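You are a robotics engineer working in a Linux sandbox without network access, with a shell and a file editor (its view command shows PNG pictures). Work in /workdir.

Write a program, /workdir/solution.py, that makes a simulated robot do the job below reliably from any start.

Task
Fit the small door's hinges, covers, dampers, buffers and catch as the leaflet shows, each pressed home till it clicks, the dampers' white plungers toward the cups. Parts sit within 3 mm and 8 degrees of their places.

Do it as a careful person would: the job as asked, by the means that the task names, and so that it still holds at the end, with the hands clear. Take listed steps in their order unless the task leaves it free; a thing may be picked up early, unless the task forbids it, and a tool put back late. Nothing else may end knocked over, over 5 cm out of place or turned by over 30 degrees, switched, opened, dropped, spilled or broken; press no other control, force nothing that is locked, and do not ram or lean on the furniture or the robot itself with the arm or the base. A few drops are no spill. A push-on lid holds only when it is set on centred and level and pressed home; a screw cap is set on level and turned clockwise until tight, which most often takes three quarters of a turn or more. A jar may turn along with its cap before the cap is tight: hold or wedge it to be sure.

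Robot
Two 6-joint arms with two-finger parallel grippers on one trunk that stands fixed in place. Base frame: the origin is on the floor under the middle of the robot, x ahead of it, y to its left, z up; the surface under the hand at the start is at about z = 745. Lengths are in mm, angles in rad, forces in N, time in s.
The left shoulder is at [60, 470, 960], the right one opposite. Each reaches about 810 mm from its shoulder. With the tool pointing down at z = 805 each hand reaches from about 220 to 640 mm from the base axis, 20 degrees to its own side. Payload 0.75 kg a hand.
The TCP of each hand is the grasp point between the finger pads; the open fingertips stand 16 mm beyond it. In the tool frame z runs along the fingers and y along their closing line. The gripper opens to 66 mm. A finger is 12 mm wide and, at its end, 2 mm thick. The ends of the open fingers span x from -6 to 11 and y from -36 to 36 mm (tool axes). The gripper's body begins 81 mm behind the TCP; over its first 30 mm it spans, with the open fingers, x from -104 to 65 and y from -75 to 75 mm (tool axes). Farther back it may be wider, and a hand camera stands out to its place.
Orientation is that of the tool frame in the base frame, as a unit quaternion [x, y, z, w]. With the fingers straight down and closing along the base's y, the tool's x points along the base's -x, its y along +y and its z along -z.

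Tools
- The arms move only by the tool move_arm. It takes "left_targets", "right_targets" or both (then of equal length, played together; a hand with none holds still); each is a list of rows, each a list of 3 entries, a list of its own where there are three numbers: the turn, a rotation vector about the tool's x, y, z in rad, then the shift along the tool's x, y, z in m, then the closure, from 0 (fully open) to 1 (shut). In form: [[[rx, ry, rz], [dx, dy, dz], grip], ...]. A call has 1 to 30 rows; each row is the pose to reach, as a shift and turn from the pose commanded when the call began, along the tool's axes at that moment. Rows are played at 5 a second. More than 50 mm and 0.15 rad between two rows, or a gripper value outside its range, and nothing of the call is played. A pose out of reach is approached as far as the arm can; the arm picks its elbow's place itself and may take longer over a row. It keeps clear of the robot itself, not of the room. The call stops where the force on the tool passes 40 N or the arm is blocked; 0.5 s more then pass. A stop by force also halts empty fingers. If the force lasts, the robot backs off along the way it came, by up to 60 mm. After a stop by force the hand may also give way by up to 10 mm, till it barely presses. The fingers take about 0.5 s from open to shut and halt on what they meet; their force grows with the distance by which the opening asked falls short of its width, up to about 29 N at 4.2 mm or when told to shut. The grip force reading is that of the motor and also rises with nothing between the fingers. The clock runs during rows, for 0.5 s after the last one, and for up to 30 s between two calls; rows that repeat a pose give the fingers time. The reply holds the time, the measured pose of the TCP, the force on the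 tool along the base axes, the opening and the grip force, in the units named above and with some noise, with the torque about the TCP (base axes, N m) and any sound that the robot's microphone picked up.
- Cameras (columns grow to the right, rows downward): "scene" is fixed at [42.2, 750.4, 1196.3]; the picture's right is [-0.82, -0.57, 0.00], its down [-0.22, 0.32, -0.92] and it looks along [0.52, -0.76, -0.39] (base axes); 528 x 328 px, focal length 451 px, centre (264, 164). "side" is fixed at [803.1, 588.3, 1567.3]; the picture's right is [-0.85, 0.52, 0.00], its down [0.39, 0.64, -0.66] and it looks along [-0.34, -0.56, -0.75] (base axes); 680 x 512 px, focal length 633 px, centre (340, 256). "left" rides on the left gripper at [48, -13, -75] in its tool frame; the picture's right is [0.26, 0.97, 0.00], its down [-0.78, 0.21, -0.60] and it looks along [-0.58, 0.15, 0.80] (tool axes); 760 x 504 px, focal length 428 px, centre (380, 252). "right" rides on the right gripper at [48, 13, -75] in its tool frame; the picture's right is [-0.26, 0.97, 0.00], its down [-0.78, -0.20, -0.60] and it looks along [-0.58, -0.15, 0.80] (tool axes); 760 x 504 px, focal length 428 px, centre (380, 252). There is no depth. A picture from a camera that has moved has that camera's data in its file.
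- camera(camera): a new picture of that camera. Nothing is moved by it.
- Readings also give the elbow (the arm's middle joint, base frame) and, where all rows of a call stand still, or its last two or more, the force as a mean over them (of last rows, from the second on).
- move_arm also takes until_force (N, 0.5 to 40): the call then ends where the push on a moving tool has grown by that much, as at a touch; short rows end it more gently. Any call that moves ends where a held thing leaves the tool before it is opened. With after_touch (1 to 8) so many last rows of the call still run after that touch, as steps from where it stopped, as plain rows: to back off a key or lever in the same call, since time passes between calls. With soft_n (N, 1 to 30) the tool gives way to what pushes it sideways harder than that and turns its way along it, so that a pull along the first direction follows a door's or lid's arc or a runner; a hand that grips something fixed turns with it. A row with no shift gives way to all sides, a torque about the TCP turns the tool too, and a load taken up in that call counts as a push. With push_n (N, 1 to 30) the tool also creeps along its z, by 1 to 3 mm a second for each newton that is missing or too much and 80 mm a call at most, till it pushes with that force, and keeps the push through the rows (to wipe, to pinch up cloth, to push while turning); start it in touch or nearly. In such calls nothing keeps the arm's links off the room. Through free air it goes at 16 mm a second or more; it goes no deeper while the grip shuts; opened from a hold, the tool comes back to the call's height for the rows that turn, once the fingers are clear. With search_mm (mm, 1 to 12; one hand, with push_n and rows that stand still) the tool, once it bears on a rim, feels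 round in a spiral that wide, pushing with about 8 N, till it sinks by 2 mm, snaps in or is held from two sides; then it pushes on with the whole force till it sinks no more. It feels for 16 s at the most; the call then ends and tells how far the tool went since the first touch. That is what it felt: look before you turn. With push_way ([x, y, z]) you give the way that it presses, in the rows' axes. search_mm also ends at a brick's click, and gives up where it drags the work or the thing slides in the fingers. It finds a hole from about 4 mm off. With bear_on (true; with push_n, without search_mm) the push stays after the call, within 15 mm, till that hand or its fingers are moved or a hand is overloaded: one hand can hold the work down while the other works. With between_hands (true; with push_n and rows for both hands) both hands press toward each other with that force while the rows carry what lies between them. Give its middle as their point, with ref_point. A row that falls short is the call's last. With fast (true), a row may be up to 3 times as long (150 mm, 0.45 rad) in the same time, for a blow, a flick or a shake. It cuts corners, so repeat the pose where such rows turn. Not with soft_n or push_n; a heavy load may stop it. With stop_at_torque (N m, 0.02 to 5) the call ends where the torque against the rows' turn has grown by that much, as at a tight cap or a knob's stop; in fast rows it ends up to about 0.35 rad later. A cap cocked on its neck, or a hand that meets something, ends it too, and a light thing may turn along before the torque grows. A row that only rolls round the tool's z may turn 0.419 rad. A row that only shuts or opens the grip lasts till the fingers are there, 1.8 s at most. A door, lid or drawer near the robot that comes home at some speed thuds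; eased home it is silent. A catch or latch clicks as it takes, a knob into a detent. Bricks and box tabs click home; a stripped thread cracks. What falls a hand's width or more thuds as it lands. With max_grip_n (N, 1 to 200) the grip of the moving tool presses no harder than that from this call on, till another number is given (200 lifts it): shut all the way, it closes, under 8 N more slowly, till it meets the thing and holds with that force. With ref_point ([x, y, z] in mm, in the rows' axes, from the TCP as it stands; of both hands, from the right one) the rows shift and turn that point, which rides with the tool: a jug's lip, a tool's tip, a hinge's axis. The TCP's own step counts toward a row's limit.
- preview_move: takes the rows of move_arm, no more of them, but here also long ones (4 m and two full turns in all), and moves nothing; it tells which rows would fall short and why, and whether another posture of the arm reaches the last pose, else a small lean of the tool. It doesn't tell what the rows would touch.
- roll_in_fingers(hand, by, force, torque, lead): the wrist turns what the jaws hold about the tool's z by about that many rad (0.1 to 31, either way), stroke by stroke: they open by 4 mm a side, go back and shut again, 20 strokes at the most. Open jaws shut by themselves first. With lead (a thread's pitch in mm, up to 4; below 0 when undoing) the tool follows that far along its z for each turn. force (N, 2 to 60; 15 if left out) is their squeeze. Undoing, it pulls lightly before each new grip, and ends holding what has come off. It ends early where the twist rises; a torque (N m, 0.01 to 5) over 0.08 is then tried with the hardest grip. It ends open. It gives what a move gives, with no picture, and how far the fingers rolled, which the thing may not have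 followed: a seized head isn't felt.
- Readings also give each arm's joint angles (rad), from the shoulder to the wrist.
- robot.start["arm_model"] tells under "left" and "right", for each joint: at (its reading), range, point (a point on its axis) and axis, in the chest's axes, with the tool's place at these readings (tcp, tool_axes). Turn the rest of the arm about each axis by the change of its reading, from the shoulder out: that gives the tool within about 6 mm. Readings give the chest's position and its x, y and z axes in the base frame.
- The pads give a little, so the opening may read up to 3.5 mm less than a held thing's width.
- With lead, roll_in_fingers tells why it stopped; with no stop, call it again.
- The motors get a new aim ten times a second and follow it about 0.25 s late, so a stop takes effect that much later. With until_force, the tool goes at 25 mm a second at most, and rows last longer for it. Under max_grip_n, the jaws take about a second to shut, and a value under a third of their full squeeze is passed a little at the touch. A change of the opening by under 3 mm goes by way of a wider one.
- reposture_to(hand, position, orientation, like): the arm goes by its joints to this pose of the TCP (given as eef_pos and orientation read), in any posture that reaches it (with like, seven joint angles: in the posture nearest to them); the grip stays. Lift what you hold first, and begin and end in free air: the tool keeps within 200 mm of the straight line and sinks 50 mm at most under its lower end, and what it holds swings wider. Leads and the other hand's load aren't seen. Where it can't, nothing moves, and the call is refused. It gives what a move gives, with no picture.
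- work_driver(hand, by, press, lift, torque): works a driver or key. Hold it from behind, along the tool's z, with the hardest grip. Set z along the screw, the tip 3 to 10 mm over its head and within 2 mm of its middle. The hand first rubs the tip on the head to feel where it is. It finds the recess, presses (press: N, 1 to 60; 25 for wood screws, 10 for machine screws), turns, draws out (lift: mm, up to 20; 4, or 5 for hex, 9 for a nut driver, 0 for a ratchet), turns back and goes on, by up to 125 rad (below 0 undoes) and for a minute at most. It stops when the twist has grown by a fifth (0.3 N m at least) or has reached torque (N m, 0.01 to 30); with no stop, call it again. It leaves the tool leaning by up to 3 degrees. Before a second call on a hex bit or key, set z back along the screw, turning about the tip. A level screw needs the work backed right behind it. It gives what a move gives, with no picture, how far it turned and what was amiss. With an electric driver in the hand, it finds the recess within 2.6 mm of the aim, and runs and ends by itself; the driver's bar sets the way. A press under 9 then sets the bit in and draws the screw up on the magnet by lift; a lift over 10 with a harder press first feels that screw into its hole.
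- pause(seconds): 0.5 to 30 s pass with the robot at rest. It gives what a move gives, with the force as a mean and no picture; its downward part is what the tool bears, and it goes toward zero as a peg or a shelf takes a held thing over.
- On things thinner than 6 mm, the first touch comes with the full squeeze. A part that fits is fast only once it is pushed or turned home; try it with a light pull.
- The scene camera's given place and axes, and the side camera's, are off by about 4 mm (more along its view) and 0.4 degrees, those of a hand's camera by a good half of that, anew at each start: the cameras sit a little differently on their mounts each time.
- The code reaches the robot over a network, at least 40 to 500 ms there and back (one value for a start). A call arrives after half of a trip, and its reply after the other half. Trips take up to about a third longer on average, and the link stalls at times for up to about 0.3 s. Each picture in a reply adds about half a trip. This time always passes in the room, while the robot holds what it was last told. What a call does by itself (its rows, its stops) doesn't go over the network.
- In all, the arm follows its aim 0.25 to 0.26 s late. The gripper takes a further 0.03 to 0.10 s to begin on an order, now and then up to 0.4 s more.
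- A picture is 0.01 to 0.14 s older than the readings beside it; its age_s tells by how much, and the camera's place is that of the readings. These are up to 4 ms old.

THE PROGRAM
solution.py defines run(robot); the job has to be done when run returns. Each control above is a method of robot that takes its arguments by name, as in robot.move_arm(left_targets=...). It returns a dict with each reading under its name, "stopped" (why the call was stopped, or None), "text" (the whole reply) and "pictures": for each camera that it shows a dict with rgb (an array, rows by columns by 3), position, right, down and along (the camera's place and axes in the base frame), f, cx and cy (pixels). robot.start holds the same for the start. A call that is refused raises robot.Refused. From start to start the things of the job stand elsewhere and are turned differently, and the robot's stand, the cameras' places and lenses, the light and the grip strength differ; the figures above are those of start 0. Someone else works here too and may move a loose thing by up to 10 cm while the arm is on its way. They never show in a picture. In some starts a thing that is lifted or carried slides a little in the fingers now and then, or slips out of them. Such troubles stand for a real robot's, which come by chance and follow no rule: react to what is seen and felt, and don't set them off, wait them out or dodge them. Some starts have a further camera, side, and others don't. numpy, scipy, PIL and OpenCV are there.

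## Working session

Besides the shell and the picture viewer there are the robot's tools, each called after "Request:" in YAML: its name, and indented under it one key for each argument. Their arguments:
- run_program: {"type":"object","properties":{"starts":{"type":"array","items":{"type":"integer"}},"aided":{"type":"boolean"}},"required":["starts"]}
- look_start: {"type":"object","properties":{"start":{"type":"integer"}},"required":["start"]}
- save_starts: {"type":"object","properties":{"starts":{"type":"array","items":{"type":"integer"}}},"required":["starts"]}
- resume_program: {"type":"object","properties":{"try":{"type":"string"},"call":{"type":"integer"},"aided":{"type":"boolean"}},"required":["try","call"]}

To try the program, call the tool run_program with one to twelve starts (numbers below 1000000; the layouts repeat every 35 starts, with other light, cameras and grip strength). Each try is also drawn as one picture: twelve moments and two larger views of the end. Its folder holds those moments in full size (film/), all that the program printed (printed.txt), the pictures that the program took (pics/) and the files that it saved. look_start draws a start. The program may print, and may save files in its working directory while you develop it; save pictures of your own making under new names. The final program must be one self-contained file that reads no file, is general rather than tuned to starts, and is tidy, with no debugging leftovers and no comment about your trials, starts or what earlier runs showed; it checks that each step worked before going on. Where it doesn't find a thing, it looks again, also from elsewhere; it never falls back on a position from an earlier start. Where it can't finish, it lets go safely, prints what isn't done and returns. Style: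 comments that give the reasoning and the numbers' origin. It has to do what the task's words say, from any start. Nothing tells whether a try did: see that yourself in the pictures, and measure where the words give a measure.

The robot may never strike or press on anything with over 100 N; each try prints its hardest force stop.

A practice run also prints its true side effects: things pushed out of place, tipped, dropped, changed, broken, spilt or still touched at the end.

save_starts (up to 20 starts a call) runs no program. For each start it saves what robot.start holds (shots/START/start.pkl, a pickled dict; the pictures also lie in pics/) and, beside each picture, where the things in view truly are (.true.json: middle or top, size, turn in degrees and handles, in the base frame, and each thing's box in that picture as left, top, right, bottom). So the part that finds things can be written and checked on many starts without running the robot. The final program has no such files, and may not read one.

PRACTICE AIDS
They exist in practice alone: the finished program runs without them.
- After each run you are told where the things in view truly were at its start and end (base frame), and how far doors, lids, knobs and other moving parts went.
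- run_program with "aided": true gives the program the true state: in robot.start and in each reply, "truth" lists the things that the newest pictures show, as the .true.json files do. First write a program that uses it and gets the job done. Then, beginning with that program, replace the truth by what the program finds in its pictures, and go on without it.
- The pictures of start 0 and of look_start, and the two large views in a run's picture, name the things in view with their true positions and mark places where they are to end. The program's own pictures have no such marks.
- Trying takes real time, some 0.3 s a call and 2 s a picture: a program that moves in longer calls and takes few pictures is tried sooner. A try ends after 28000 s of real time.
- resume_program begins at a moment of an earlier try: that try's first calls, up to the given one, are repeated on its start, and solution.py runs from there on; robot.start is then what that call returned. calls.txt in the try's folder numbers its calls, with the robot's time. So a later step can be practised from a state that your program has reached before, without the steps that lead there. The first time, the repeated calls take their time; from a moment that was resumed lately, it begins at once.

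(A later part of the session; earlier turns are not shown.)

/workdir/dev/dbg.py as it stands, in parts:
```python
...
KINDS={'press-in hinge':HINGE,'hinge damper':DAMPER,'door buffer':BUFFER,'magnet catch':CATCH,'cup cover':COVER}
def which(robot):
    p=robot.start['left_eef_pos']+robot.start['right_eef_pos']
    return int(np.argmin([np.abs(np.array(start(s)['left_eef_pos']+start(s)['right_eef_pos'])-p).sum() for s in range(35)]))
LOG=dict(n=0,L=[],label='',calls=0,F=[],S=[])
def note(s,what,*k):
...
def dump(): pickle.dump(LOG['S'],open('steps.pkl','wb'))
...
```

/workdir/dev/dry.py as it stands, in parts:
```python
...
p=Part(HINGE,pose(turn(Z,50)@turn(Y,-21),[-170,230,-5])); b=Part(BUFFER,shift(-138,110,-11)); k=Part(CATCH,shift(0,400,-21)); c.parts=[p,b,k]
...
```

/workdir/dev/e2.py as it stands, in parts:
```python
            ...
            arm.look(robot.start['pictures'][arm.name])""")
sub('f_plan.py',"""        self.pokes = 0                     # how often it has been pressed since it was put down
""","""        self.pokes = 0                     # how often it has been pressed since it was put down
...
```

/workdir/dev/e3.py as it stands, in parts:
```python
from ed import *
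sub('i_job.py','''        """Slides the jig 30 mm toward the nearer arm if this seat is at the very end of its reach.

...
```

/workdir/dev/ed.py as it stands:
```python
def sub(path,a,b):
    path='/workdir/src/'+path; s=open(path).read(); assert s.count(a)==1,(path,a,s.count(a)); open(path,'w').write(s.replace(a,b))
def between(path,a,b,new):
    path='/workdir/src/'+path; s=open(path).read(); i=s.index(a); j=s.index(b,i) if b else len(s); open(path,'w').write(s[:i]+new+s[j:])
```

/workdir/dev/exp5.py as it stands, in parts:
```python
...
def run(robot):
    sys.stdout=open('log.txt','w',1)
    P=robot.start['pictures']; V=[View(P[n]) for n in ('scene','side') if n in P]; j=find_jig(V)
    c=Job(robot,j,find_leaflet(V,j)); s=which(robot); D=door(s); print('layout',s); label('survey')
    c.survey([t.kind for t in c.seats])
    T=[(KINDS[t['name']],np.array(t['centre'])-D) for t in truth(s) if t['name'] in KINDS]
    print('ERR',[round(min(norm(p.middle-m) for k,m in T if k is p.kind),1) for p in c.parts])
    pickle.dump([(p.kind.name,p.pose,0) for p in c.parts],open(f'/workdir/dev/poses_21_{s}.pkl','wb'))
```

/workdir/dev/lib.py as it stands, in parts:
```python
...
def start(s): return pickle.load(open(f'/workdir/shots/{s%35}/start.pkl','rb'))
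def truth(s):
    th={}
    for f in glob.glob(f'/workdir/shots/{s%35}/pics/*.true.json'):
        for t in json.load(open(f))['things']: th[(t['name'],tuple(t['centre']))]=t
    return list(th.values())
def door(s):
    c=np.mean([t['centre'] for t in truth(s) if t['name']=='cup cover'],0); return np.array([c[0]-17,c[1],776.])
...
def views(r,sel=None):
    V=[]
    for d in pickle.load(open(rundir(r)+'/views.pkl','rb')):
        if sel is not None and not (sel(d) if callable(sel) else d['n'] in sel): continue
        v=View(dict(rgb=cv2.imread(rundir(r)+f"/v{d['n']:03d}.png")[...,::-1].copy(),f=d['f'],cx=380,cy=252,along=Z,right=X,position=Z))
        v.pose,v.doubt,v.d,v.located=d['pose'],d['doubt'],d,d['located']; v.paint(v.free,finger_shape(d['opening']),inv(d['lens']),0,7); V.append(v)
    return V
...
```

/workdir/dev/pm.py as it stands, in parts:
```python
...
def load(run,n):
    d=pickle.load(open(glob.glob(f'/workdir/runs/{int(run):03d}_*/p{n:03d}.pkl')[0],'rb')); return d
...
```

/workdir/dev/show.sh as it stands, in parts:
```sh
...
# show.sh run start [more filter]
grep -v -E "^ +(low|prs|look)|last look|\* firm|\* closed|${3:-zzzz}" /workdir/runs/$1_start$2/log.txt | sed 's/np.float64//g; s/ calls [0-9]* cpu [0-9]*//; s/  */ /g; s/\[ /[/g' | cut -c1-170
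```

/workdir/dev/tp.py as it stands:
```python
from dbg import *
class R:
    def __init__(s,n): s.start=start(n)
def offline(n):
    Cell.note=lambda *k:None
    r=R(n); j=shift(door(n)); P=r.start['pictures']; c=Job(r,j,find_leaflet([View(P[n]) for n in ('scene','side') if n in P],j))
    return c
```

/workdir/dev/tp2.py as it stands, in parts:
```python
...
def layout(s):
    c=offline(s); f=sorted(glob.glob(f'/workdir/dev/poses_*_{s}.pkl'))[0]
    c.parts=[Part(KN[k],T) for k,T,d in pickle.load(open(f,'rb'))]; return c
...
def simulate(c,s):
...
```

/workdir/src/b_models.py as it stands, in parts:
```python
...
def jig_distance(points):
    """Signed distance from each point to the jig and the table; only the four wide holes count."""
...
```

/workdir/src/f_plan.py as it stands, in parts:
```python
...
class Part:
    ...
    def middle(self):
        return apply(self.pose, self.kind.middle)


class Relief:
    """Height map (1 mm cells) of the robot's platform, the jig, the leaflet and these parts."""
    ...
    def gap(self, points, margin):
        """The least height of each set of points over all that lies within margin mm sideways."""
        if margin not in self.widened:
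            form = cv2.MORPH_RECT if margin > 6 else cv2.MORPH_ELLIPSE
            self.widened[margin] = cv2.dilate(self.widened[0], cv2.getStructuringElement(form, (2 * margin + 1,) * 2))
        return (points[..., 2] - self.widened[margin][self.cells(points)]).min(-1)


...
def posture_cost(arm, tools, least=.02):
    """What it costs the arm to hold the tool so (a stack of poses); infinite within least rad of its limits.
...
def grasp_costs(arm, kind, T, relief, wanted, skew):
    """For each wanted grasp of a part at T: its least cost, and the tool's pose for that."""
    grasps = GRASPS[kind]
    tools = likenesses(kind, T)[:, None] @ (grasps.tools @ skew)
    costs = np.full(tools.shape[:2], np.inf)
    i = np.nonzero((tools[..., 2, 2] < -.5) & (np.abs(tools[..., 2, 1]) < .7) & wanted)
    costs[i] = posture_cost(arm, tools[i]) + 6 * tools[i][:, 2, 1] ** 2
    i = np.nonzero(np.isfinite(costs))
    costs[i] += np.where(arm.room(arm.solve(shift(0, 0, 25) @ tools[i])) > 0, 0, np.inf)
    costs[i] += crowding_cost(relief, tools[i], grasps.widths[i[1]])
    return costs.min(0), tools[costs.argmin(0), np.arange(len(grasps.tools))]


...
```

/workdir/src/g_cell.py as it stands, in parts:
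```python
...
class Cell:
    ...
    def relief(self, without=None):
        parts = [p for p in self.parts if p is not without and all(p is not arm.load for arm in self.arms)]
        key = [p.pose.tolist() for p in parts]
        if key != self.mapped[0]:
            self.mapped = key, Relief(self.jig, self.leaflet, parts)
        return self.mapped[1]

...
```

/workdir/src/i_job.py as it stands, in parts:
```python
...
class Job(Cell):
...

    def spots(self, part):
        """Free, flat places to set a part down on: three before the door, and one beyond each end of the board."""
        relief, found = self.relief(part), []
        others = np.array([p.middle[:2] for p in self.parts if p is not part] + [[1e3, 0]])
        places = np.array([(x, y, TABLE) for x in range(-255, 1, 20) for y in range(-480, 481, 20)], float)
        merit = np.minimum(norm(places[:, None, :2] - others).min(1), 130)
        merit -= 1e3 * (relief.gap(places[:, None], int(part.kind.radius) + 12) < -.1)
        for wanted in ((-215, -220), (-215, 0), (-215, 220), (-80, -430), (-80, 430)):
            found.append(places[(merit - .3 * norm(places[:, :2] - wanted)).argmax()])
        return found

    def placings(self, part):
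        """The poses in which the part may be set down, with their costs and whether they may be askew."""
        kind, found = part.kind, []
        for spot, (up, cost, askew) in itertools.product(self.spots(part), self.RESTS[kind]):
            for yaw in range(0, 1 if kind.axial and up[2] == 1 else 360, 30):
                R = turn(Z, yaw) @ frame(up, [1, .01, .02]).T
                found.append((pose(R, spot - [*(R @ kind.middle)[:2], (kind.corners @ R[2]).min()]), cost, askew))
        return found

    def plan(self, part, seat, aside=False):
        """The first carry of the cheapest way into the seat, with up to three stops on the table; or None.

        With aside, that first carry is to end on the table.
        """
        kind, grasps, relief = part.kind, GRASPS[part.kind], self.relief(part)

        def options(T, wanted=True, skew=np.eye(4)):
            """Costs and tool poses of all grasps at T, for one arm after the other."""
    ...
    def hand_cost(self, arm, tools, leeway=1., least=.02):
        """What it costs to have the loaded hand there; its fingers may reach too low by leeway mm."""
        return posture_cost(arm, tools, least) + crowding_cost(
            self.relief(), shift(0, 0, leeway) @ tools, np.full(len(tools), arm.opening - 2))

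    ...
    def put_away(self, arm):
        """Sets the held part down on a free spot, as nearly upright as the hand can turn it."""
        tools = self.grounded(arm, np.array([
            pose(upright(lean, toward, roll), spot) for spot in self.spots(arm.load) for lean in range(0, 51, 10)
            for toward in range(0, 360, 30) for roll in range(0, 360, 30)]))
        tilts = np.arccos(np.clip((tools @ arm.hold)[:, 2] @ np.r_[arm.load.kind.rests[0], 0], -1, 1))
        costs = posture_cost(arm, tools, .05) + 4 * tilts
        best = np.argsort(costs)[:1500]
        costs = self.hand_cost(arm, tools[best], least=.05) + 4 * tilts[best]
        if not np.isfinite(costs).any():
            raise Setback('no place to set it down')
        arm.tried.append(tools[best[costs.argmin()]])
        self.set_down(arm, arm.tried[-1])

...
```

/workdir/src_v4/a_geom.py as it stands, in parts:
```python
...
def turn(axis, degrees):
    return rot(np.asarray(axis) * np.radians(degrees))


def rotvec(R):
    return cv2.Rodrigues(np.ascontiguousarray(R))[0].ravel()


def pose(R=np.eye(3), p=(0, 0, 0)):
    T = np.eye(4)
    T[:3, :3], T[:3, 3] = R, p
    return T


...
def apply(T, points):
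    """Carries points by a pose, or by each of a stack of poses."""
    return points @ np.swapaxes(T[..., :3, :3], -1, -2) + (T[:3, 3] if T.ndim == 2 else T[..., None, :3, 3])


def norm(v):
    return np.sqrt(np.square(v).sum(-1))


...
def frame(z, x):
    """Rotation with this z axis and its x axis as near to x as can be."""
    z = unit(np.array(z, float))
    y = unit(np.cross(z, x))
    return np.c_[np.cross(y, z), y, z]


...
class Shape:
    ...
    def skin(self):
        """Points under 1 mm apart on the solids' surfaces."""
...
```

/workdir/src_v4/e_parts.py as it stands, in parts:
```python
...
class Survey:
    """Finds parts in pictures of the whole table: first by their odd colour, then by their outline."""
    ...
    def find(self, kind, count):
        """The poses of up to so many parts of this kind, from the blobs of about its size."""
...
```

Request:
run_program:
  starts: [45,48,49,50,51,53,56,57,59,61,62,66]

```text
start 45: the program ran to its end; ended at 36 s after 26 calls; force stops 0; side effects: none; picture: runs/021_start45/film.png
truly, at the start (base frame, mm): press-in hinge middle [382.0, 210.0, 762.0], turned 41.0 degrees; press-in hinge middle [601.0, -391.0, 762.0], turned -110.0 degrees; cup cover middle [570.0, 225.0, 768.0], turned -90.0 degrees; cup cover middle [570.0, -265.0, 768.0], turned -90.0 degrees; hinge damper middle [391.0, 20.0, 767.0], turned 165.0 degrees; hinge damper middle [351.0, -148.0, 757.0], turned 175.0 degrees; door buffer middle [690.0, 254.0, 754.0], turned 39.0 degrees; door buffer middle [526.0, -416.0, 754.0], turned -42.0 degrees; magnet catch middle [423.0, -325.0, 766.0], turned -5.0 degrees; door jig board middle [520.0, -20.0, 763.0], turned -90.0 degrees; small cabinet door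 middle [553.0, -20.0, 766.0], turned -90.0 degrees
truly, at the end (base frame, mm): press-in hinge middle [382.0, 210.0, 762.0], turned 41.0 degrees; press-in hinge middle [601.0, -391.0, 762.0], turned -110.0 degrees; cup cover middle [570.0, 225.0, 768.0], turned -90.0 degrees; cup cover middle [570.0, -265.0, 768.0], turned -90.0 degrees; hinge damper middle [391.0, 20.0, 767.0], turned 165.0 degrees; hinge damper middle [351.0, -148.0, 757.0], turned 175.0 degrees; door buffer middle [690.0, 254.0, 754.0], turned 39.0 degrees; door buffer middle [526.0, -416.0, 754.0], turned -42.0 degrees; magnet catch middle [423.0, -325.0, 766.0], turned -5.0 degrees; door jig board middle [520.0, -20.0, 763.0], turned -90.0 degrees; small cabinet door middle [553.0, -20.0, 766.0], turned -90.0 degrees

start 48: the program ran to its end; ended at 41 s after 26 calls; force stops 0; side effects: none; picture: runs/021_start48/film.png
truly, at the start (base frame, mm): press-in hinge middle [429.0, 326.0, 762.0], turned 0.0 degrees; press-in hinge middle [384.0, -167.0, 767.0], turned -89.0 degrees; cup cover middle [570.0, 175.0, 768.0], turned -90.0 degrees; cup cover middle [570.0, -315.0, 768.0], turned -90.0 degrees; hinge damper middle [628.0, 206.0, 767.0], turned -112.0 degrees; hinge damper middle [566.0, -482.0, 755.0], turned -85.0 degrees; door buffer middle [583.0, 323.0, 754.0], turned -180.0 degrees; door buffer middle [413.0, -407.0, 766.0], turned -94.0 degrees; magnet catch middle [455.0, -470.0, 754.0], turned 133.0 degrees; door jig board middle [520.0, -70.0, 763.0], turned -90.0 degrees; small cabinet door middle [553.0, -70.0, 766.0], turned -90.0 degrees
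truly, at the end (base frame, mm): press-in hinge middle [429.0, 326.0, 762.0], turned 0.0 degrees; press-in hinge middle [384.0, -167.0, 767.0], turned -89.0 degrees; cup cover middle [570.0, 175.0, 768.0], turned -90.0 degrees; cup cover middle [570.0, -315.0, 768.0], turned -90.0 degrees; hinge damper middle [628.0, 206.0, 767.0], turned -112.0 degrees; hinge damper middle [566.0, -482.0, 755.0], turned -85.0 degrees; door buffer middle [583.0, 323.0, 754.0], turned -180.0 degrees; door buffer middle [413.0, -407.0, 766.0], turned -94.0 degrees; magnet catch middle [455.0, -470.0, 754.0], turned 133.0 degrees; door jig board middle [520.0, -70.0, 763.0], turned -90.0 degrees; small cabinet door middle [553.0, -70.0, 766.0], turned -90.0 degrees

start 49: the program ran to its end; ended at 38 s after 26 calls; force stops 0; side effects: none; picture: runs/021_start49/film.png
truly, at the start (base frame, mm): press-in hinge middle [396.0, 71.0, 770.0], turned -168.0 degrees; press-in hinge middle [520.0, -445.0, 759.0], turned -95.0 degrees; cup cover middle [570.0, 175.0, 768.0], turned -90.0 degrees; cup cover middle [570.0, -315.0, 768.0], turned -90.0 degrees; hinge damper middle [409.0, 330.0, 755.0], turned -34.0 degrees; hinge damper middle [393.0, -457.0, 757.0], turned -121.0 degrees; door buffer middle [441.0, 144.0, 766.0], turned 28.0 degrees; door buffer middle [625.0, -420.0, 766.0], turned 149.0 degrees; magnet catch middle [422.0, -183.0, 766.0], turned -34.0 degrees; door jig board middle [520.0, -70.0, 763.0], turned -90.0 degrees; small cabinet door middle [553.0, -70.0, 766.0], turned -90.0 degrees
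truly, at the end (base frame, mm): press-in hinge middle [396.0, 71.0, 770.0], turned -168.0 degrees; press-in hinge middle [520.0, -445.0, 759.0], turned -95.0 degrees; cup cover middle [570.0, 175.0, 768.0], turned -90.0 degrees; cup cover middle [570.0, -315.0, 768.0], turned -90.0 degrees; hinge damper middle [409.0, 330.0, 755.0], turned -34.0 degrees; hinge damper middle [393.0, -457.0, 757.0], turned -121.0 degrees; door buffer middle [441.0, 144.0, 766.0], turned 28.0 degrees; door buffer middle [625.0, -420.0, 766.0], turned 149.0 degrees; magnet catch middle [422.0, -183.0, 766.0], turned -34.0 degrees; door jig board middle [520.0, -70.0, 763.0], turned -90.0 degrees; small cabinet door middle [553.0, -70.0, 766.0], turned -90.0 degrees

start 50: the program ran to its end; ended at 43 s after 26 calls; force stops 0; side effects: none; picture: runs/021_start50/film.png
truly, at the start (base frame, mm): press-in hinge middle [456.0, 278.0, 770.0], turned 92.0 degrees; press-in hinge middle [701.0, -324.0, 759.0], turned 15.0 degrees; cup cover middle [570.0, 225.0, 768.0], turned -90.0 degrees; cup cover middle [570.0, -265.0, 768.0], turned -90.0 degrees; hinge damper middle [601.0, 302.0, 767.0], turned 93.0 degrees; hinge damper middle [533.0, -397.0, 757.0], turned -103.0 degrees; door buffer middle [474.0, 394.0, 754.0], turned -79.0 degrees; door buffer middle [446.0, -413.0, 754.0], turned 121.0 degrees; magnet catch middle [534.0, -303.0, 766.0], turned 124.0 degrees; door jig board middle [520.0, -20.0, 763.0], turned -90.0 degrees; small cabinet door middle [553.0, -20.0, 766.0], turned -90.0 degrees
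truly, at the end (base frame, mm): press-in hinge middle [456.0, 278.0, 770.0], turned 92.0 degrees; press-in hinge middle [701.0, -324.0, 759.0], turned 15.0 degrees; cup cover middle [570.0, 225.0, 768.0], turned -90.0 degrees; cup cover middle [570.0, -265.0, 768.0], turned -90.0 degrees; hinge damper middle [601.0, 302.0, 767.0], turned 93.0 degrees; hinge damper middle [533.0, -397.0, 757.0], turned -103.0 degrees; door buffer middle [474.0, 394.0, 754.0], turned -79.0 degrees; door buffer middle [446.0, -413.0, 754.0], turned 121.0 degrees; magnet catch middle [534.0, -303.0, 766.0], turned 124.0 degrees; door jig board middle [520.0, -20.0, 763.0], turned -90.0 degrees; small cabinet door middle [553.0, -20.0, 766.0], turned -90.0 degrees

start 51: the program ran to its end; ended at 41 s after 26 calls; force stops 0; side effects: none; picture: runs/021_start51/film.png
truly, at the start (base frame, mm): press-in hinge middle [384.0, 168.0, 762.0], turned 118.0 degrees; press-in hinge middle [475.0, -411.0, 759.0], turned -106.0 degrees; cup cover middle [570.0, 225.0, 768.0], turned -90.0 degrees; cup cover middle [570.0, -265.0, 768.0], turned -90.0 degrees; hinge damper middle [477.0, 364.0, 755.0], turned -120.0 degrees; hinge damper middle [342.0, -309.0, 757.0], turned -46.0 degrees; door buffer middle [622.0, 299.0, 766.0], turned -56.0 degrees; door buffer middle [401.0, -207.0, 766.0], turned -17.0 degrees; magnet catch middle [572.0, -431.0, 754.0], turned 110.0 degrees; door jig board middle [520.0, -20.0, 763.0], turned -90.0 degrees; small cabinet door middle [553.0, -20.0, 766.0], turned -90.0 degrees
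truly, at the end (base frame, mm): press-in hinge middle [384.0, 168.0, 762.0], turned 118.0 degrees; press-in hinge middle [475.0, -411.0, 759.0], turned -106.0 degrees; cup cover middle [570.0, 225.0, 768.0], turned -90.0 degrees; cup cover middle [570.0, -265.0, 768.0], turned -90.0 degrees; hinge damper middle [477.0, 364.0, 755.0], turned -120.0 degrees; hinge damper middle [342.0, -309.0, 757.0], turned -46.0 degrees; door buffer middle [622.0, 299.0, 766.0], turned -56.0 degrees; door buffer middle [401.0, -207.0, 766.0], turned -17.0 degrees; magnet catch middle [572.0, -431.0, 754.0], turned 110.0 degrees; door jig board middle [520.0, -20.0, 763.0], turned -90.0 degrees; small cabinet door middle [553.0, -20.0, 766.0], turned -90.0 degrees

start 53: the program ran to its end; ended at 40 s after 26 calls; force stops 0; side effects: none; picture: runs/021_start53/film.png
truly, at the start (base frame, mm): press-in hinge middle [348.0, 219.0, 761.0], turned -48.0 degrees; press-in hinge middle [357.0, -128.0, 759.0], turned -172.0 degrees; cup cover middle [570.0, 325.0, 768.0], turned -90.0 degrees; cup cover middle [570.0, -165.0, 768.0], turned -90.0 degrees; hinge damper middle [634.0, 410.0, 767.0], turned -159.0 degrees; hinge damper middle [645.0, -268.0, 767.0], turned -155.0 degrees; door buffer middle [593.0, 487.0, 754.0], turned 35.0 degrees; door buffer middle [486.0, -222.0, 766.0], turned 10.0 degrees; magnet catch middle [338.0, -269.0, 754.0], turned 45.0 degrees; door jig board middle [520.0, 80.0, 763.0], turned -90.0 degrees; small cabinet door middle [553.0, 80.0, 766.0], turned -90.0 degrees; door leaflet middle [783.0, 32.0, 878.0], turned -91.0 degrees
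truly, at the end (base frame, mm): press-in hinge middle [348.0, 219.0, 761.0], turned -48.0 degrees; press-in hinge middle [357.0, -128.0, 759.0], turned -172.0 degrees; cup cover middle [570.0, 325.0, 768.0], turned -90.0 degrees; cup cover middle [570.0, -165.0, 768.0], turned -90.0 degrees; hinge damper middle [634.0, 410.0, 767.0], turned -159.0 degrees; hinge damper middle [645.0, -268.0, 767.0], turned -155.0 degrees; door buffer middle [593.0, 487.0, 754.0], turned 35.0 degrees; door buffer middle [486.0, -222.0, 766.0], turned 10.0 degrees; magnet catch middle [338.0, -269.0, 754.0], turned 45.0 degrees; door jig board middle [520.0, 80.0, 763.0], turned -90.0 degrees; small cabinet door middle [553.0, 80.0, 766.0], turned -90.0 degrees

start 56: the program ran to its end; ended at 46 s after 26 calls; force stops 0; side effects: none; picture: runs/021_start56/film.png
truly, at the start (base frame, mm): press-in hinge middle [348.0, 302.0, 761.0], turned -140.0 degrees; press-in hinge middle [374.0, -99.0, 767.0], turned -135.0 degrees; cup cover middle [570.0, 225.0, 768.0], turned -90.0 degrees; cup cover middle [570.0, -265.0, 768.0], turned -90.0 degrees; hinge damper middle [398.0, 66.0, 767.0], turned -68.0 degrees; hinge damper middle [429.0, -298.0, 767.0], turned 107.0 degrees; door buffer middle [500.0, 304.0, 764.0], turned -96.0 degrees; door buffer middle [450.0, -248.0, 766.0], turned 30.0 degrees; magnet catch middle [534.0, -280.0, 766.0], turned 136.0 degrees; door jig board middle [520.0, -20.0, 763.0], turned -90.0 degrees; small cabinet door middle [553.0, -20.0, 766.0], turned -90.0 degrees
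truly, at the end (base frame, mm): press-in hinge middle [348.0, 302.0, 761.0], turned -140.0 degrees; press-in hinge middle [374.0, -99.0, 767.0], turned -135.0 degrees; cup cover middle [570.0, 225.0, 768.0], turned -90.0 degrees; cup cover middle [570.0, -265.0, 768.0], turned -90.0 degrees; hinge damper middle [398.0, 66.0, 767.0], turned -68.0 degrees; hinge damper middle [429.0, -298.0, 767.0], turned 107.0 degrees; door buffer middle [500.0, 304.0, 764.0], turned -96.0 degrees; door buffer middle [450.0, -248.0, 766.0], turned 30.0 degrees; magnet catch middle [534.0, -280.0, 766.0], turned 136.0 degrees; door jig board middle [520.0, -20.0, 763.0], turned -90.0 degrees; small cabinet door middle [553.0, -20.0, 766.0], turned -90.0 degrees

start 57: the program ran to its end; ended at 48 s after 26 calls; force stops 0; side effects: none; picture: runs/021_start57/film.png
truly, at the start (base frame, mm): press-in hinge middle [590.0, 307.0, 759.0], turned 156.0 degrees; press-in hinge middle [396.0, -92.0, 770.0], turned 147.0 degrees; cup cover middle [570.0, 125.0, 768.0], turned -90.0 degrees; cup cover middle [570.0, -365.0, 768.0], turned -90.0 degrees; hinge damper middle [619.0, 175.0, 767.0], turned 34.0 degrees; hinge damper middle [418.0, -444.0, 767.0], turned -172.0 degrees; door buffer middle [350.0, 223.0, 754.0], turned -64.0 degrees; door buffer middle [350.0, -376.0, 754.0], turned 39.0 degrees; magnet catch middle [398.0, -221.0, 766.0], turned -37.0 degrees; door jig board middle [520.0, -120.0, 763.0], turned -90.0 degrees; small cabinet door middle [553.0, -120.0, 766.0], turned -90.0 degrees
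truly, at the end (base frame, mm): press-in hinge middle [590.0, 307.0, 759.0], turned 156.0 degrees; press-in hinge middle [396.0, -92.0, 770.0], turned 147.0 degrees; cup cover middle [570.0, 125.0, 768.0], turned -90.0 degrees; cup cover middle [570.0, -365.0, 768.0], turned -90.0 degrees; hinge damper middle [619.0, 175.0, 767.0], turned 34.0 degrees; hinge damper middle [418.0, -444.0, 767.0], turned -172.0 degrees; door buffer middle [350.0, 223.0, 754.0], turned -64.0 degrees; door buffer middle [350.0, -376.0, 754.0], turned 39.0 degrees; magnet catch middle [398.0, -221.0, 766.0], turned -37.0 degrees; door jig board middle [520.0, -120.0, 763.0], turned -90.0 degrees; small cabinet door middle [553.0, -120.0, 766.0], turned -90.0 degrees

start 59: the program ran to its end; ended at 39 s after 26 calls; force stops 0; side effects: none; picture: runs/021_start59/film.png
truly, at the start (base frame, mm): press-in hinge middle [410.0, 126.0, 759.0], turned -3.0 degrees; press-in hinge middle [493.0, -349.0, 762.0], turned 143.0 degrees; cup cover middle [620.0, 275.0, 768.0], turned -90.0 degrees; cup cover middle [620.0, -215.0, 768.0], turned -90.0 degrees; hinge damper middle [466.0, 430.0, 755.0], turned -17.0 degrees; hinge damper middle [404.0, -57.0, 757.0], turned 100.0 degrees; door buffer middle [570.0, 422.0, 754.0], turned 103.0 degrees; door buffer middle [614.0, -361.0, 754.0], turned 66.0 degrees; magnet catch middle [683.0, -296.0, 766.0], turned -132.0 degrees; door jig board middle [570.0, 30.0, 763.0], turned -90.0 degrees; small cabinet door middle [603.0, 30.0, 766.0], turned -90.0 degrees
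truly, at the end (base frame, mm): press-in hinge middle [410.0, 126.0, 759.0], turned -3.0 degrees; press-in hinge middle [493.0, -349.0, 762.0], turned 143.0 degrees; cup cover middle [620.0, 275.0, 768.0], turned -90.0 degrees; cup cover middle [620.0, -215.0, 768.0], turned -90.0 degrees; hinge damper middle [466.0, 430.0, 755.0], turned -17.0 degrees; hinge damper middle [404.0, -57.0, 757.0], turned 100.0 degrees; door buffer middle [570.0, 422.0, 754.0], turned 103.0 degrees; door buffer middle [614.0, -361.0, 754.0], turned 66.0 degrees; magnet catch middle [683.0, -296.0, 766.0], turned -132.0 degrees; door jig board middle [570.0, 30.0, 763.0], turned -90.0 degrees; small cabinet door middle [603.0, 30.0, 766.0], turned -90.0 degrees

start 61: the program ran to its end; ended at 38 s after 26 calls; force stops 0; side effects: none; picture: runs/021_start61/film.png
truly, at the start (base frame, mm): press-in hinge middle [394.0, 200.0, 762.0], turned 99.0 degrees; press-in hinge middle [351.0, -327.0, 764.0], turned -77.0 degrees; cup cover middle [570.0, 225.0, 768.0], turned -90.0 degrees; cup cover middle [570.0, -265.0, 768.0], turned -90.0 degrees; hinge damper middle [371.0, 69.0, 760.0], turned -41.0 degrees; hinge damper middle [652.0, -349.0, 767.0], turned -15.0 degrees; door buffer middle [581.0, 324.0, 766.0], turned -108.0 degrees; door buffer middle [648.0, -295.0, 766.0], turned -24.0 degrees; magnet catch middle [648.0, -228.0, 766.0], turned -80.0 degrees; door jig board middle [520.0, -20.0, 763.0], turned -90.0 degrees; small cabinet door middle [553.0, -20.0, 766.0], turned -90.0 degrees
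truly, at the end (base frame, mm): press-in hinge middle [394.0, 200.0, 762.0], turned 99.0 degrees; press-in hinge middle [351.0, -327.0, 764.0], turned -77.0 degrees; cup cover middle [570.0, 225.0, 768.0], turned -90.0 degrees; cup cover middle [570.0, -265.0, 768.0], turned -90.0 degrees; hinge damper middle [371.0, 69.0, 760.0], turned -41.0 degrees; hinge damper middle [652.0, -349.0, 767.0], turned -15.0 degrees; door buffer middle [581.0, 324.0, 766.0], turned -108.0 degrees; door buffer middle [648.0, -295.0, 766.0], turned -24.0 degrees; magnet catch middle [648.0, -228.0, 766.0], turned -80.0 degrees; door jig board middle [520.0, -20.0, 763.0], turned -90.0 degrees; small cabinet door middle [553.0, -20.0, 766.0], turned -90.0 degrees

start 62: the program ran to its end; ended at 38 s after 26 calls; force stops 0; side effects: none; picture: runs/021_start62/film.png
truly, at the start (base frame, mm): press-in hinge middle [348.0, 179.0, 763.0], turned -113.0 degrees; press-in hinge middle [455.0, -265.0, 778.0], turned -90.0 degrees; cup cover middle [570.0, 225.0, 768.0], turned -90.0 degrees; cup cover middle [570.0, -265.0, 768.0], turned -90.0 degrees; hinge damper middle [593.0, 386.0, 755.0], turned -113.0 degrees; hinge damper middle [378.0, -148.0, 767.0], turned 134.0 degrees; door buffer middle [601.0, 191.0, 766.0], turned -40.0 degrees; door buffer middle [717.0, -263.0, 754.0], turned -11.0 degrees; magnet catch middle [565.0, -436.0, 754.0], turned -123.0 degrees; door jig board middle [520.0, -20.0, 763.0], turned -90.0 degrees; small cabinet door middle [553.0, -20.0, 766.0], turned -90.0 degrees
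truly, at the end (base frame, mm): press-in hinge middle [348.0, 179.0, 763.0], turned -113.0 degrees; press-in hinge middle [455.0, -265.0, 778.0], turned -90.0 degrees; cup cover middle [570.0, 225.0, 768.0], turned -90.0 degrees; cup cover middle [570.0, -265.0, 768.0], turned -90.0 degrees; hinge damper middle [593.0, 386.0, 755.0], turned -113.0 degrees; hinge damper middle [378.0, -148.0, 767.0], turned 134.0 degrees; door buffer middle [601.0, 191.0, 766.0], turned -40.0 degrees; door buffer middle [717.0, -263.0, 754.0], turned -11.0 degrees; magnet catch middle [565.0, -436.0, 754.0], turned -123.0 degrees; door jig board middle [520.0, -20.0, 763.0], turned -90.0 degrees; small cabinet door middle [553.0, -20.0, 766.0], turned -90.0 degrees

start 66: the program ran to its end; ended at 40 s after 26 calls; force stops 0; side effects: none; picture: runs/021_start66/film.png
truly, at the start (base frame, mm): press-in hinge middle [433.0, 372.0, 759.0], turned 77.0 degrees; press-in hinge middle [618.0, -371.0, 762.0], turned -145.0 degrees; cup cover middle [570.0, 225.0, 768.0], turned -90.0 degrees; cup cover middle [570.0, -265.0, 768.0], turned -90.0 degrees; hinge damper middle [611.0, 370.0, 757.0], turned 106.0 degrees; hinge damper middle [362.0, -393.0, 757.0], turned 55.0 degrees; door buffer middle [399.0, 143.0, 766.0], turned -168.0 degrees; door buffer middle [470.0, -392.0, 754.0], turned 116.0 degrees; magnet catch middle [707.0, -286.0, 754.0], turned -154.0 degrees; door jig board middle [520.0, -20.0, 763.0], turned -90.0 degrees; small cabinet door middle [553.0, -20.0, 766.0], turned -90.0 degrees
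truly, at the end (base frame, mm): press-in hinge middle [433.0, 372.0, 759.0], turned 77.0 degrees; press-in hinge middle [618.0, -371.0, 762.0], turned -145.0 degrees; cup cover middle [570.0, 225.0, 768.0], turned -90.0 degrees; cup cover middle [570.0, -265.0, 768.0], turned -90.0 degrees; hinge damper middle [611.0, 370.0, 757.0], turned 106.0 degrees; hinge damper middle [362.0, -393.0, 757.0], turned 55.0 degrees; door buffer middle [399.0, 143.0, 766.0], turned -168.0 degrees; door buffer middle [470.0, -392.0, 754.0], turned 116.0 degrees; magnet catch middle [707.0, -286.0, 754.0], turned -154.0 degrees; door jig board middle [520.0, -20.0, 763.0], turned -90.0 degrees; small cabinet door middle [553.0, -20.0, 766.0], turned -90.0 degrees
```

```bash
cd /workdir/runs; for d in 021_*; do echo "$(head -1 $d/log.txt) $(grep ERR $d/log.txt | sed 's/np.float64//g; s/[()]//g') slid?=$(grep -c 'slid?' $d/log.txt) $(grep -c 'JIG SLID' $d/log.txt)"; done; cd ../dev; cat > /tmp/q.sh <<'E'
cd /workdir/dev; export OMP_NUM_THREADS=1
python3 - "$@" <<'P'
from tp2 import *
for s in map(int,sys.argv[1:]):
    t=time.time(); print(simulate(layout(s),s),round(time.time()-t),flush=True)
P
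E
bash /tmp/q.sh 10 13 14 15 16 18 > /tmp/a & bash /tmp/q.sh 21 22 24 26 27 31 > /tmp/b; wait; cat /tmp/a /tmp/b
```

```text
  look 0  left 366 0.86 res [ 0. -0.  0.] [-0.    0.02  0.02] ERR [356.8, 335.1, 349.7, 172.5, 0.1, 0.8, 100.7, 128.0, 159.8] slid?=0 0
  look 0  left 288 0.91 res [0. 0. 0.] [-0. -0.  0.] ERR [215.2, 85.7, 410.3, 85.1, 0.3, 0.1, 305.5, 52.4, 226.9] slid?=0 0
  look 0  left 283 0.85 res [ 0. -0. -0.] [ 0.02 -0.    0.04] ERR [40.1, 383.7, 252.0, 238.2, 0.3, 0.4, 341.6, 195.9, 130.3] slid?=0 0
  look 0  left 218 0.81 res [ 0. -0.  0.] [-0.01  0.01  0.02] ERR [203.1, 300.0, 279.1, 131.1, 0.1, 0.4, 137.7, 94.0, 168.4] slid?=0 0
  look 0  left 349 0.92 res [-0.  0.  0.] [ 0.01 -0.    0.01] ERR [142.3, 71.1, 9.4, 309.4, 0.7, 0.2, 167.1, 29.2, 271.1] slid?=0 0
  look 0  left 379 0.91 res [-0.  0.  0.] [-0. -0.  0.] ERR [112.7, 32.7, 115.1, 204.6, 0.7, 0.6, 46.1, 83.4, 212.5] slid?=0 0
  look 0  left 389 0.9 res [-0.  0. -0.] [-0.01 -0.01  0.01] ERR [251.5, 298.9, 188.4, 155.4, 0.7, 0.2, 57.8, 211.6, 95.9] slid?=0 0
  look 0  left 172 0.83 res [-0. -0.  0.] [0.01 0.01 0.02] ERR [207.3, 341.7, 286.3, 202.5, 0.3, 0.2, 205.3, 224.9, 346.6] slid?=0 0
  look 0  left 265 0.88 res [-0. -0.  0.] [-0.   -0.    0.01] ERR [143.3, 300.4, 37.2, 352.3, 0.3, 0.4, 150.0, 144.7, 162.4] slid?=0 0
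  look 0  left 431 0.92 res [-0.  0. -0.] [-0.01  0.    0.  ] ERR [52.8, 361.9, 15.8, 257.4, 0.7, 0.2, 244.9, 129.9, 172.2] slid?=0 0
  look 0  left 301 0.86 res [-0.01  0.   -0.  ] [-0.02 -0.04  0.03] ERR [327.1, 29.9, 75.0, 159.9, 0.1, 0.3, 184.8, 254.9, 169.1] slid?=0 0
  look 0  left 312 0.88 res [-0. -0.  0.] [0.01 0.01 0.01] ERR [125.5, 205.6, 407.0, 239.4, 0.8, 0.3, 35.1, 267.8, 259.2] slid?=0 0
10 x553: hin 0l hin 1r cov 1l cov 1r dam 0l dam 0r buf 14ll buf 14rr cat 4r 20
13 x553: hin 0l hin 0r cov 3r cov TUMBLE[ 16. 245.  -9.] up[-0.2  0.   1. ] dam 1l dam 19rrr buf 10rl buf 23lr cat 2r 21Traceback (most recent call last):
  File "<stdin>", line 3, in <module>
  File "/workdir/dev/tp2.py", line 4, in layout
    c=offline(s); f=sorted(glob.glob(f'/workdir/dev/poses_*_{s}.pkl'))[0]
                    ~~~~~~~~~~~~~~~~~~~~~~~~~~~~~~~~~~~~~~~~~~~~~~~~~~^^^
IndexError: list index out of range
Traceback (most recent call last):
  File "<stdin>", line 3, in <module>
  File "/workdir/dev/tp2.py", line 4, in layout
    c=offline(s); f=sorted(glob.glob(f'/workdir/dev/poses_*_{s}.pkl'))[0]
                    ~~~~~~~~~~~~~~~~~~~~~~~~~~~~~~~~~~~~~~~~~~~~~~~~~~^^^
IndexError: list index out of range
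```

```bash
cd /workdir/dev; rm poses_21_*; python3 - <<'E'
s=open('dbg.py').read()
a=s.index("    p=robot.start['left_eef_pos']"); b=s.index("LOG=dict")
s=s[:a]+"    return int(os.getcwd().split('start')[-1].split('_')[0])%35\n"+s[b:]
open('dbg.py','w').write(s)
E
cat > t7.py <<'E'
from tp import *
for n in map(int,sys.argv[1:]):
    s=n%35; c=offline(s); V=views((21,n),lambda d:d['n']>1); D=door(s)
    sv=Survey(V,Relief(c.jig,c.leaflet,[]),c.leaflet); P=[]
    for k,m in ((DAMPER,2),(HINGE,2),(COVER,2),(CATCH,1),(BUFFER,2)): P+=[Part(k,T) for T in sv.find(k,m)]
    T=[(KINDS[t['name']],np.array(t['centre'])-D) for t in truth(s) if t['name'] in KINDS]
    print(n,s,'ERR',np.array([min(norm(p.middle-m) for k,m in T if k is p.kind) for p in P]).round(1),flush=True)
    pickle.dump([(p.kind.name,p.pose,0) for p in P],open(f'/workdir/dev/poses_21_{s}.pkl','wb'))
E
export OMP_NUM_THREADS=1; python3 t7.py 45 48 49 50 51 53 > /tmp/a & python3 t7.py 56 57 59 61 62 66 > /tmp/b; wait; cat /tmp/a /tmp/b
bash /tmp/q.sh 10 13 14 15 16 18 > /tmp/a & bash /tmp/q.sh 21 22 24 26 27 31 > /tmp/b; wait; cat /tmp/a /tmp/b
```

```text
45 10 ERR [0.9 1.2 1.  0.7 0.1 0.8 0.5 0.2 0.3]
48 13 ERR [0.6 1.7 0.7 1.4 0.3 0.1 1.4 0.6 0.4]
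49 14 ERR [0.7 0.7 1.3 1.7 0.3 0.4 0.5 0.2 0.6]
50 15 ERR [0.7 1.  1.8 0.8 0.1 0.4 0.5 0.1 0.4]
51 16 ERR [0.6 0.7 1.7 1.8 0.7 0.2 0.2 0.4 0.4]
53 18 ERR [0.4 0.8 0.9 0.8 0.7 0.6 1.4 0.6 0.1]
56 21 ERR [0.5 1.  0.8 1.8 0.7 0.2 0.5 0.2 0.7]
57 22 ERR [0.5 0.9 3.  0.5 0.3 0.2 0.5 0.4 0.7]
59 24 ERR [1.  0.4 1.1 1.2 0.3 0.4 0.3 0.2 0.3]
61 26 ERR [1.3 0.7 1.2 1.  0.7 0.2 0.3 0.3 0.4]
62 27 ERR [1.1 0.7 1.6 0.5 0.1 0.3 0.3 0.4 0.2]
66 31 ERR [1.  0.3 2.4 0.6 0.8 0.3 1.8 0.3 0.2]
10 x553: hin 0l hin 0r cov 2l cov 1r dam 0l dam 19rrr buf 9rl buf 22lr cat 4r 18
13 x553: hin 0l hin 0r cov 1l cov 1r dam 1l dam 0r buf 2l buf 1r cat 14rr 13
14 x553: hin 1l hin 0r cov 1l cov 1r dam 0l dam 11rr buf 2l buf 1r cat FAIL[-131. -113.  -10.] up[-0. -0.  1.] 14
15 x553: hin 0l hin 10r~ cov 1l cov 1r dam 0l dam 11rr buf 1l buf 1r cat 4r 8
16 x553: hin 0l hin 0r cov 2l cov 1r dam 0l dam 19rrr buf 2l buf 1r cat 4r 9
18 x553: hin 1l hin 10ll cov 2l cov 1r dam 0l dam 9rr buf 1l buf 2r cat 19rrl 21
21 x553: hin 1l hin TUMBLE[-205.  322.  -16.] up[0.3 0.4 0.9] cov 3l cov 1r dam 0l dam 0r buf 5l buf 2r cat 4r 8
22 x553: hin 2l hin 0r cov 1r cov 8lr dam 0r dam 7lr buf 14ll buf 14rr cat 2r 20
24 x603: hin 1l hin 0r cov 1l cov 1r dam 0l dam 17rr buf 2l buf 3r cat FAIL[  80. -326.  -10.] up[-0.  0.  1.] 17
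26 x553: hin 0l hin 1r cov 2l cov 1r dam 4l dam 1r buf 2l buf 1r cat 4r 7
27 x553: hin 1l hin 0r cov 1l cov 1r dam 6rl dam 24llr buf 2l buf 2r cat 4r 11
31 x553: hin 0l hin 0r cov 3l cov 1r dam 11ll dam 17r~r buf 1l buf 1r cat 12r~ 16
```

```bash
cd /workdir/dev; cat > t8.py <<'E'
from tp2 import *
for s,k,at in ((21,HINGE,(-205,322)),(20,HINGE,(128,-324)),(5,DAMPER,(-4,389))):
    c=layout(s); p=min(c.parts,key=lambda p:norm(p.middle[:2]-at)); g=GRASPS[k]; rel=c.relief(p); print(s,p.pose.round(2),'low',jig_distance(apply(p.pose,k.skin)).min(),[(q.kind.name,q.middle.round()) for q in c.parts if q is not p and norm(q.middle-p.middle)<120])
    for sk,_ in [(np.eye(4),0)]+SKEWS:
        for a in c.arms:
            co,to=grasp_costs(a,k,p.pose,rel,True,sk); f=np.nonzero(np.isfinite(co))[0]
            T=p.pose@g.tools@sk; ok=(T[:,2,2]<-.5)&(np.abs(T[:,2,1])<.7); po=ok&np.isfinite(posture_cost(a,T)); bo=po&(rel.gap(apply(T,BODY_POINTS),8)>5)
            if po.any(): print(' ',np.degrees(rotvec(sk[:3,:3])).round(),a.name,ok.sum(),po.sum(),bo.sum(),len(f),f[np.argsort(co[f])][:6],np.sort(co[f])[:3])
E
OMP_NUM_THREADS=1 python3 t8.py
```

```text
21 [[   0.5     0.7    -0.51 -186.2 ]
 [  -0.8     0.59    0.03  297.36]
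 [   0.32    0.39    0.86  -12.16]
 [   0.      0.      0.      1.  ]] low 0.523573502992889 []
  [0. 0. 0.] left 138 115 11 11 [ 88 234  90 236  92  93] [1.49 1.62 1.62]
  [15.  0.  0.] left 135 116 21 21 [ 82  84 228  86 230 376] [0.19 0.22 0.23]
  [-15.   0.   0.] left 135 81 3 3 [453 455 451] [4.2  4.21 4.22]
  [30.  0.  0.] left 113 102 54 54 [ 82  80 226 224 370 368] [0.13 0.13 0.13]
  [-30.   0.   0.] left 113 86 36 36 [ 81 227  83 229  85 375] [0.16 0.2  0.22]
  [ 0.  0. 22.] left 138 94 14 14 [ 86 232  88 234  90 380] [0.93 0.94 0.94]
  [  0.   0. -22.] left 138 118 10 10 [ 86 232  88 378 234  90] [1.68 1.94 1.94]
  [18. -3. 18.] left 131 107 30 30 [ 82 226  84 228 372  80] [0.07 0.08 0.08]
  [ 18.   3. -18.] left 128 109 28 28 [ 80  82 226  78  84 228] [0.1  0.11 0.12]
  [-18.   3.  18.] left 131 119 35 35 [ 83  85 231  87 233  89] [0.15 0.22 0.32]
  [-18.  -3. -18.] left 128 107 21 21 [ 89  87 233 231  91 235] [1.02 1.02 1.04]
20 [[  -0.02   -0.86    0.51  123.95]
 [   0.95   -0.18   -0.27 -293.15]
 [   0.32    0.48    0.82  -12.9 ]
 [   0.      0.      0.      1.  ]] low -0.8663327847569029 []
  [15.  0.  0.] right 150 7 2 2 [466 460] [4.62 4.83]
  [-15.   0.   0.] right 150 6 4 4 [467 465 469 471] [4.57 4.62 4.86]
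  [ 0.  0. 22.] right 138 2 0 0 [] []
  [18. -3. 18.] right 124 9 2 2 [464 462] [3.35 3.59]
  [ 18.   3. -18.] right 122 4 4 4 [464 462 466 468] [4.39 4.42 4.53]
  [-18.   3.  18.] right 124 8 5 5 [469 467 471 473 465] [3.45 3.48 3.52]
  [-18.  -3. -18.] right 122 3 3 3 [467 465 469] [4.68 4.69 4.85]
5 [[  0.35  -0.93   0.11  -6.58]
 [ -0.93  -0.36   0.   394.12]
 [  0.04  -0.1   -0.99 -20.83]
 [  0.     0.     0.     1.  ]] low -4.5897032151052315 [('hinge', array([ 50., 350.,  -7.]))]
  [0. 0. 0.] left 192 140 112 2 [4 0] [2.04 4.12]
  [15.  0.  0.] left 186 119 85 0 [] []
  [-15.   0.   0.] left 186 121 83 0 [] []
  [30.  0.  0.] left 176 93 45 0 [] []
  [-30.   0.   0.] left 176 95 40 0 [] []
  [ 0.  0. 22.] left 192 138 106 0 [] []
  [  0.   0. -22.] left 192 140 108 9 [ 6 10  8  4 14 12] [0.6  0.65 0.66]
  [18. -3. 18.] left 184 116 85 0 [] []
  [ 18.   3. -18.] left 184 92 58 0 [] []
  [-18.   3.  18.] left 184 96 52 0 [] []
  [-18.  -3. -18.] left 184 116 82 0 [] []
```

```bash
cd /workdir/dev; cat > e4.py <<'E'
from ed import *
between('i_job.py',"    def spots(self","    def plan(self",'''    def spots(self, part):
        """Free, flat places to set a part down on: three before the door, and one beyond each end of the board."""
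        relief, size = self.relief(part), max(part.kind.radius, 32)
        others = np.array([p.middle[:2] for p in self.parts if p is not part] + [[1e3, 0]])
        places = np.array([(x, y, TABLE) for x in range(-265, 1, 10) for y in range(-480, 481, 20)], float)
        merit = np.minimum(norm(places[:, None, :2] - others).min(1), 130)
        merit -= 1e3 * (relief.gap(places[:, None], 40) < -.1)
        front, end = BOARD_BOX[0] - 12 - size, BOARD_BOX[3] + 30 + size
        return [places[(merit - norm((places[:, :2] - wanted) * [.6, .3])).argmax()]
                for wanted in ((front, -220), (front, 0), (front, 220), (-80, -end), (-80, end))]

    def placings(self, part):
        """The poses in which the part may be set down, with their costs and whether they may be askew."""
        kind, relief, found = part.kind, self.relief(part), []
        for spot, (up, cost, askew) in itertools.product(self.spots(part), self.RESTS[kind]):
            for yaw in range(0, 1 if kind.axial and up[2] == 1 else 360, 30):
                R = turn(Z, yaw) @ frame(up, [1, .01, .02]).T
                T = pose(R, spot - [*(R @ kind.middle)[:2], (kind.corners @ R[2]).min()])
                if relief.gap(apply(T, kind.skin[::20]), 6) > -.5:
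                    found.append((T, cost, askew))
        return found

''')
sub('i_job.py',"""        costs = self.hand_cost(arm, tools[best], least=.05) + 4 * tilts[best]
""","""        costs = self.hand_cost(arm, tools[best], least=.05) + 4 * tilts[best]
        costs[self.relief().gap(apply(tools[best] @ arm.hold, arm.load.kind.skin[::40]), 6) < -.5] = np.inf
""")
sub('f_plan.py',"np.abs(tools[..., 2, 1]) < .7)","np.abs(tools[..., 2, 1]) < .84)")
E
python3 e4.py; bash /tmp/q.sh 21 20 0 31 > /tmp/a & bash /tmp/q.sh 2 15 5 19 18 > /tmp/b; wait; cat /tmp/a /tmp/b;  OMP_NUM_THREADS=1 python3 dry.py 2>&1 | grep -v '^pull' | tail -5 | cut -c1-200; echo "import sys; sys.path.insert(0,'/workdir/dev'); from full import run" > ../solution.py
```

```text
21 x553: hin 1l hin 8lr cov 3l cov 1r dam 0l dam 0r buf 5l buf 2r cat 4r 8
20 x603: hin 1l hin TUMBLE[ 128. -324.  -17.] up[0.3 0.5 0.8] cov 4l cov 3r dam 9rl dam 12lr buf 1l buf 5r cat 10rl 20
 0 x603: hin 2l hin 2r cov 2l cov 1r dam 0l dam 20r~r buf 4l buf 2r cat 4r 10
31 x553: hin 0l hin 0r cov 3l cov 1r dam 11ll dam 17r~r buf 1l buf 1r cat 12r~ 17
 2 x553: hin 1l hin 7lr cov 1l cov 1r dam 0l dam 0r buf 10rl buf 16lr cat 3r 14
15 x553: hin 0l hin 10r~ cov 1l cov 1r dam 0l dam 11rr buf 1l buf 1r cat 4r 8
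 5 x553: hin 8lr hin 10r~ cov 1r cov 8lr dam 4r dam TUMBLE[ -4. 389. -23.] up[ 0.  -0.1 -1. ] buf 4l buf 10rr cat 2r 13
19 x553: hin 1l hin 9rr cov 1l cov 1r dam 0l dam 1r buf 1l buf 2r cat 10l 11
18 x553: hin 1l hin 10ll cov 2l cov 1r dam 0l dam 9rr buf 1l buf 2r cat 19rrl 21
[[  -0.81    0.5     0.29 -262.7 ]
 [  -0.47   -0.86    0.17  203.98]
 [   0.34    0.      0.94  -16.12]
 [   0.      0.      0.      1.  ]] 0.4067347049713135
survey 
```

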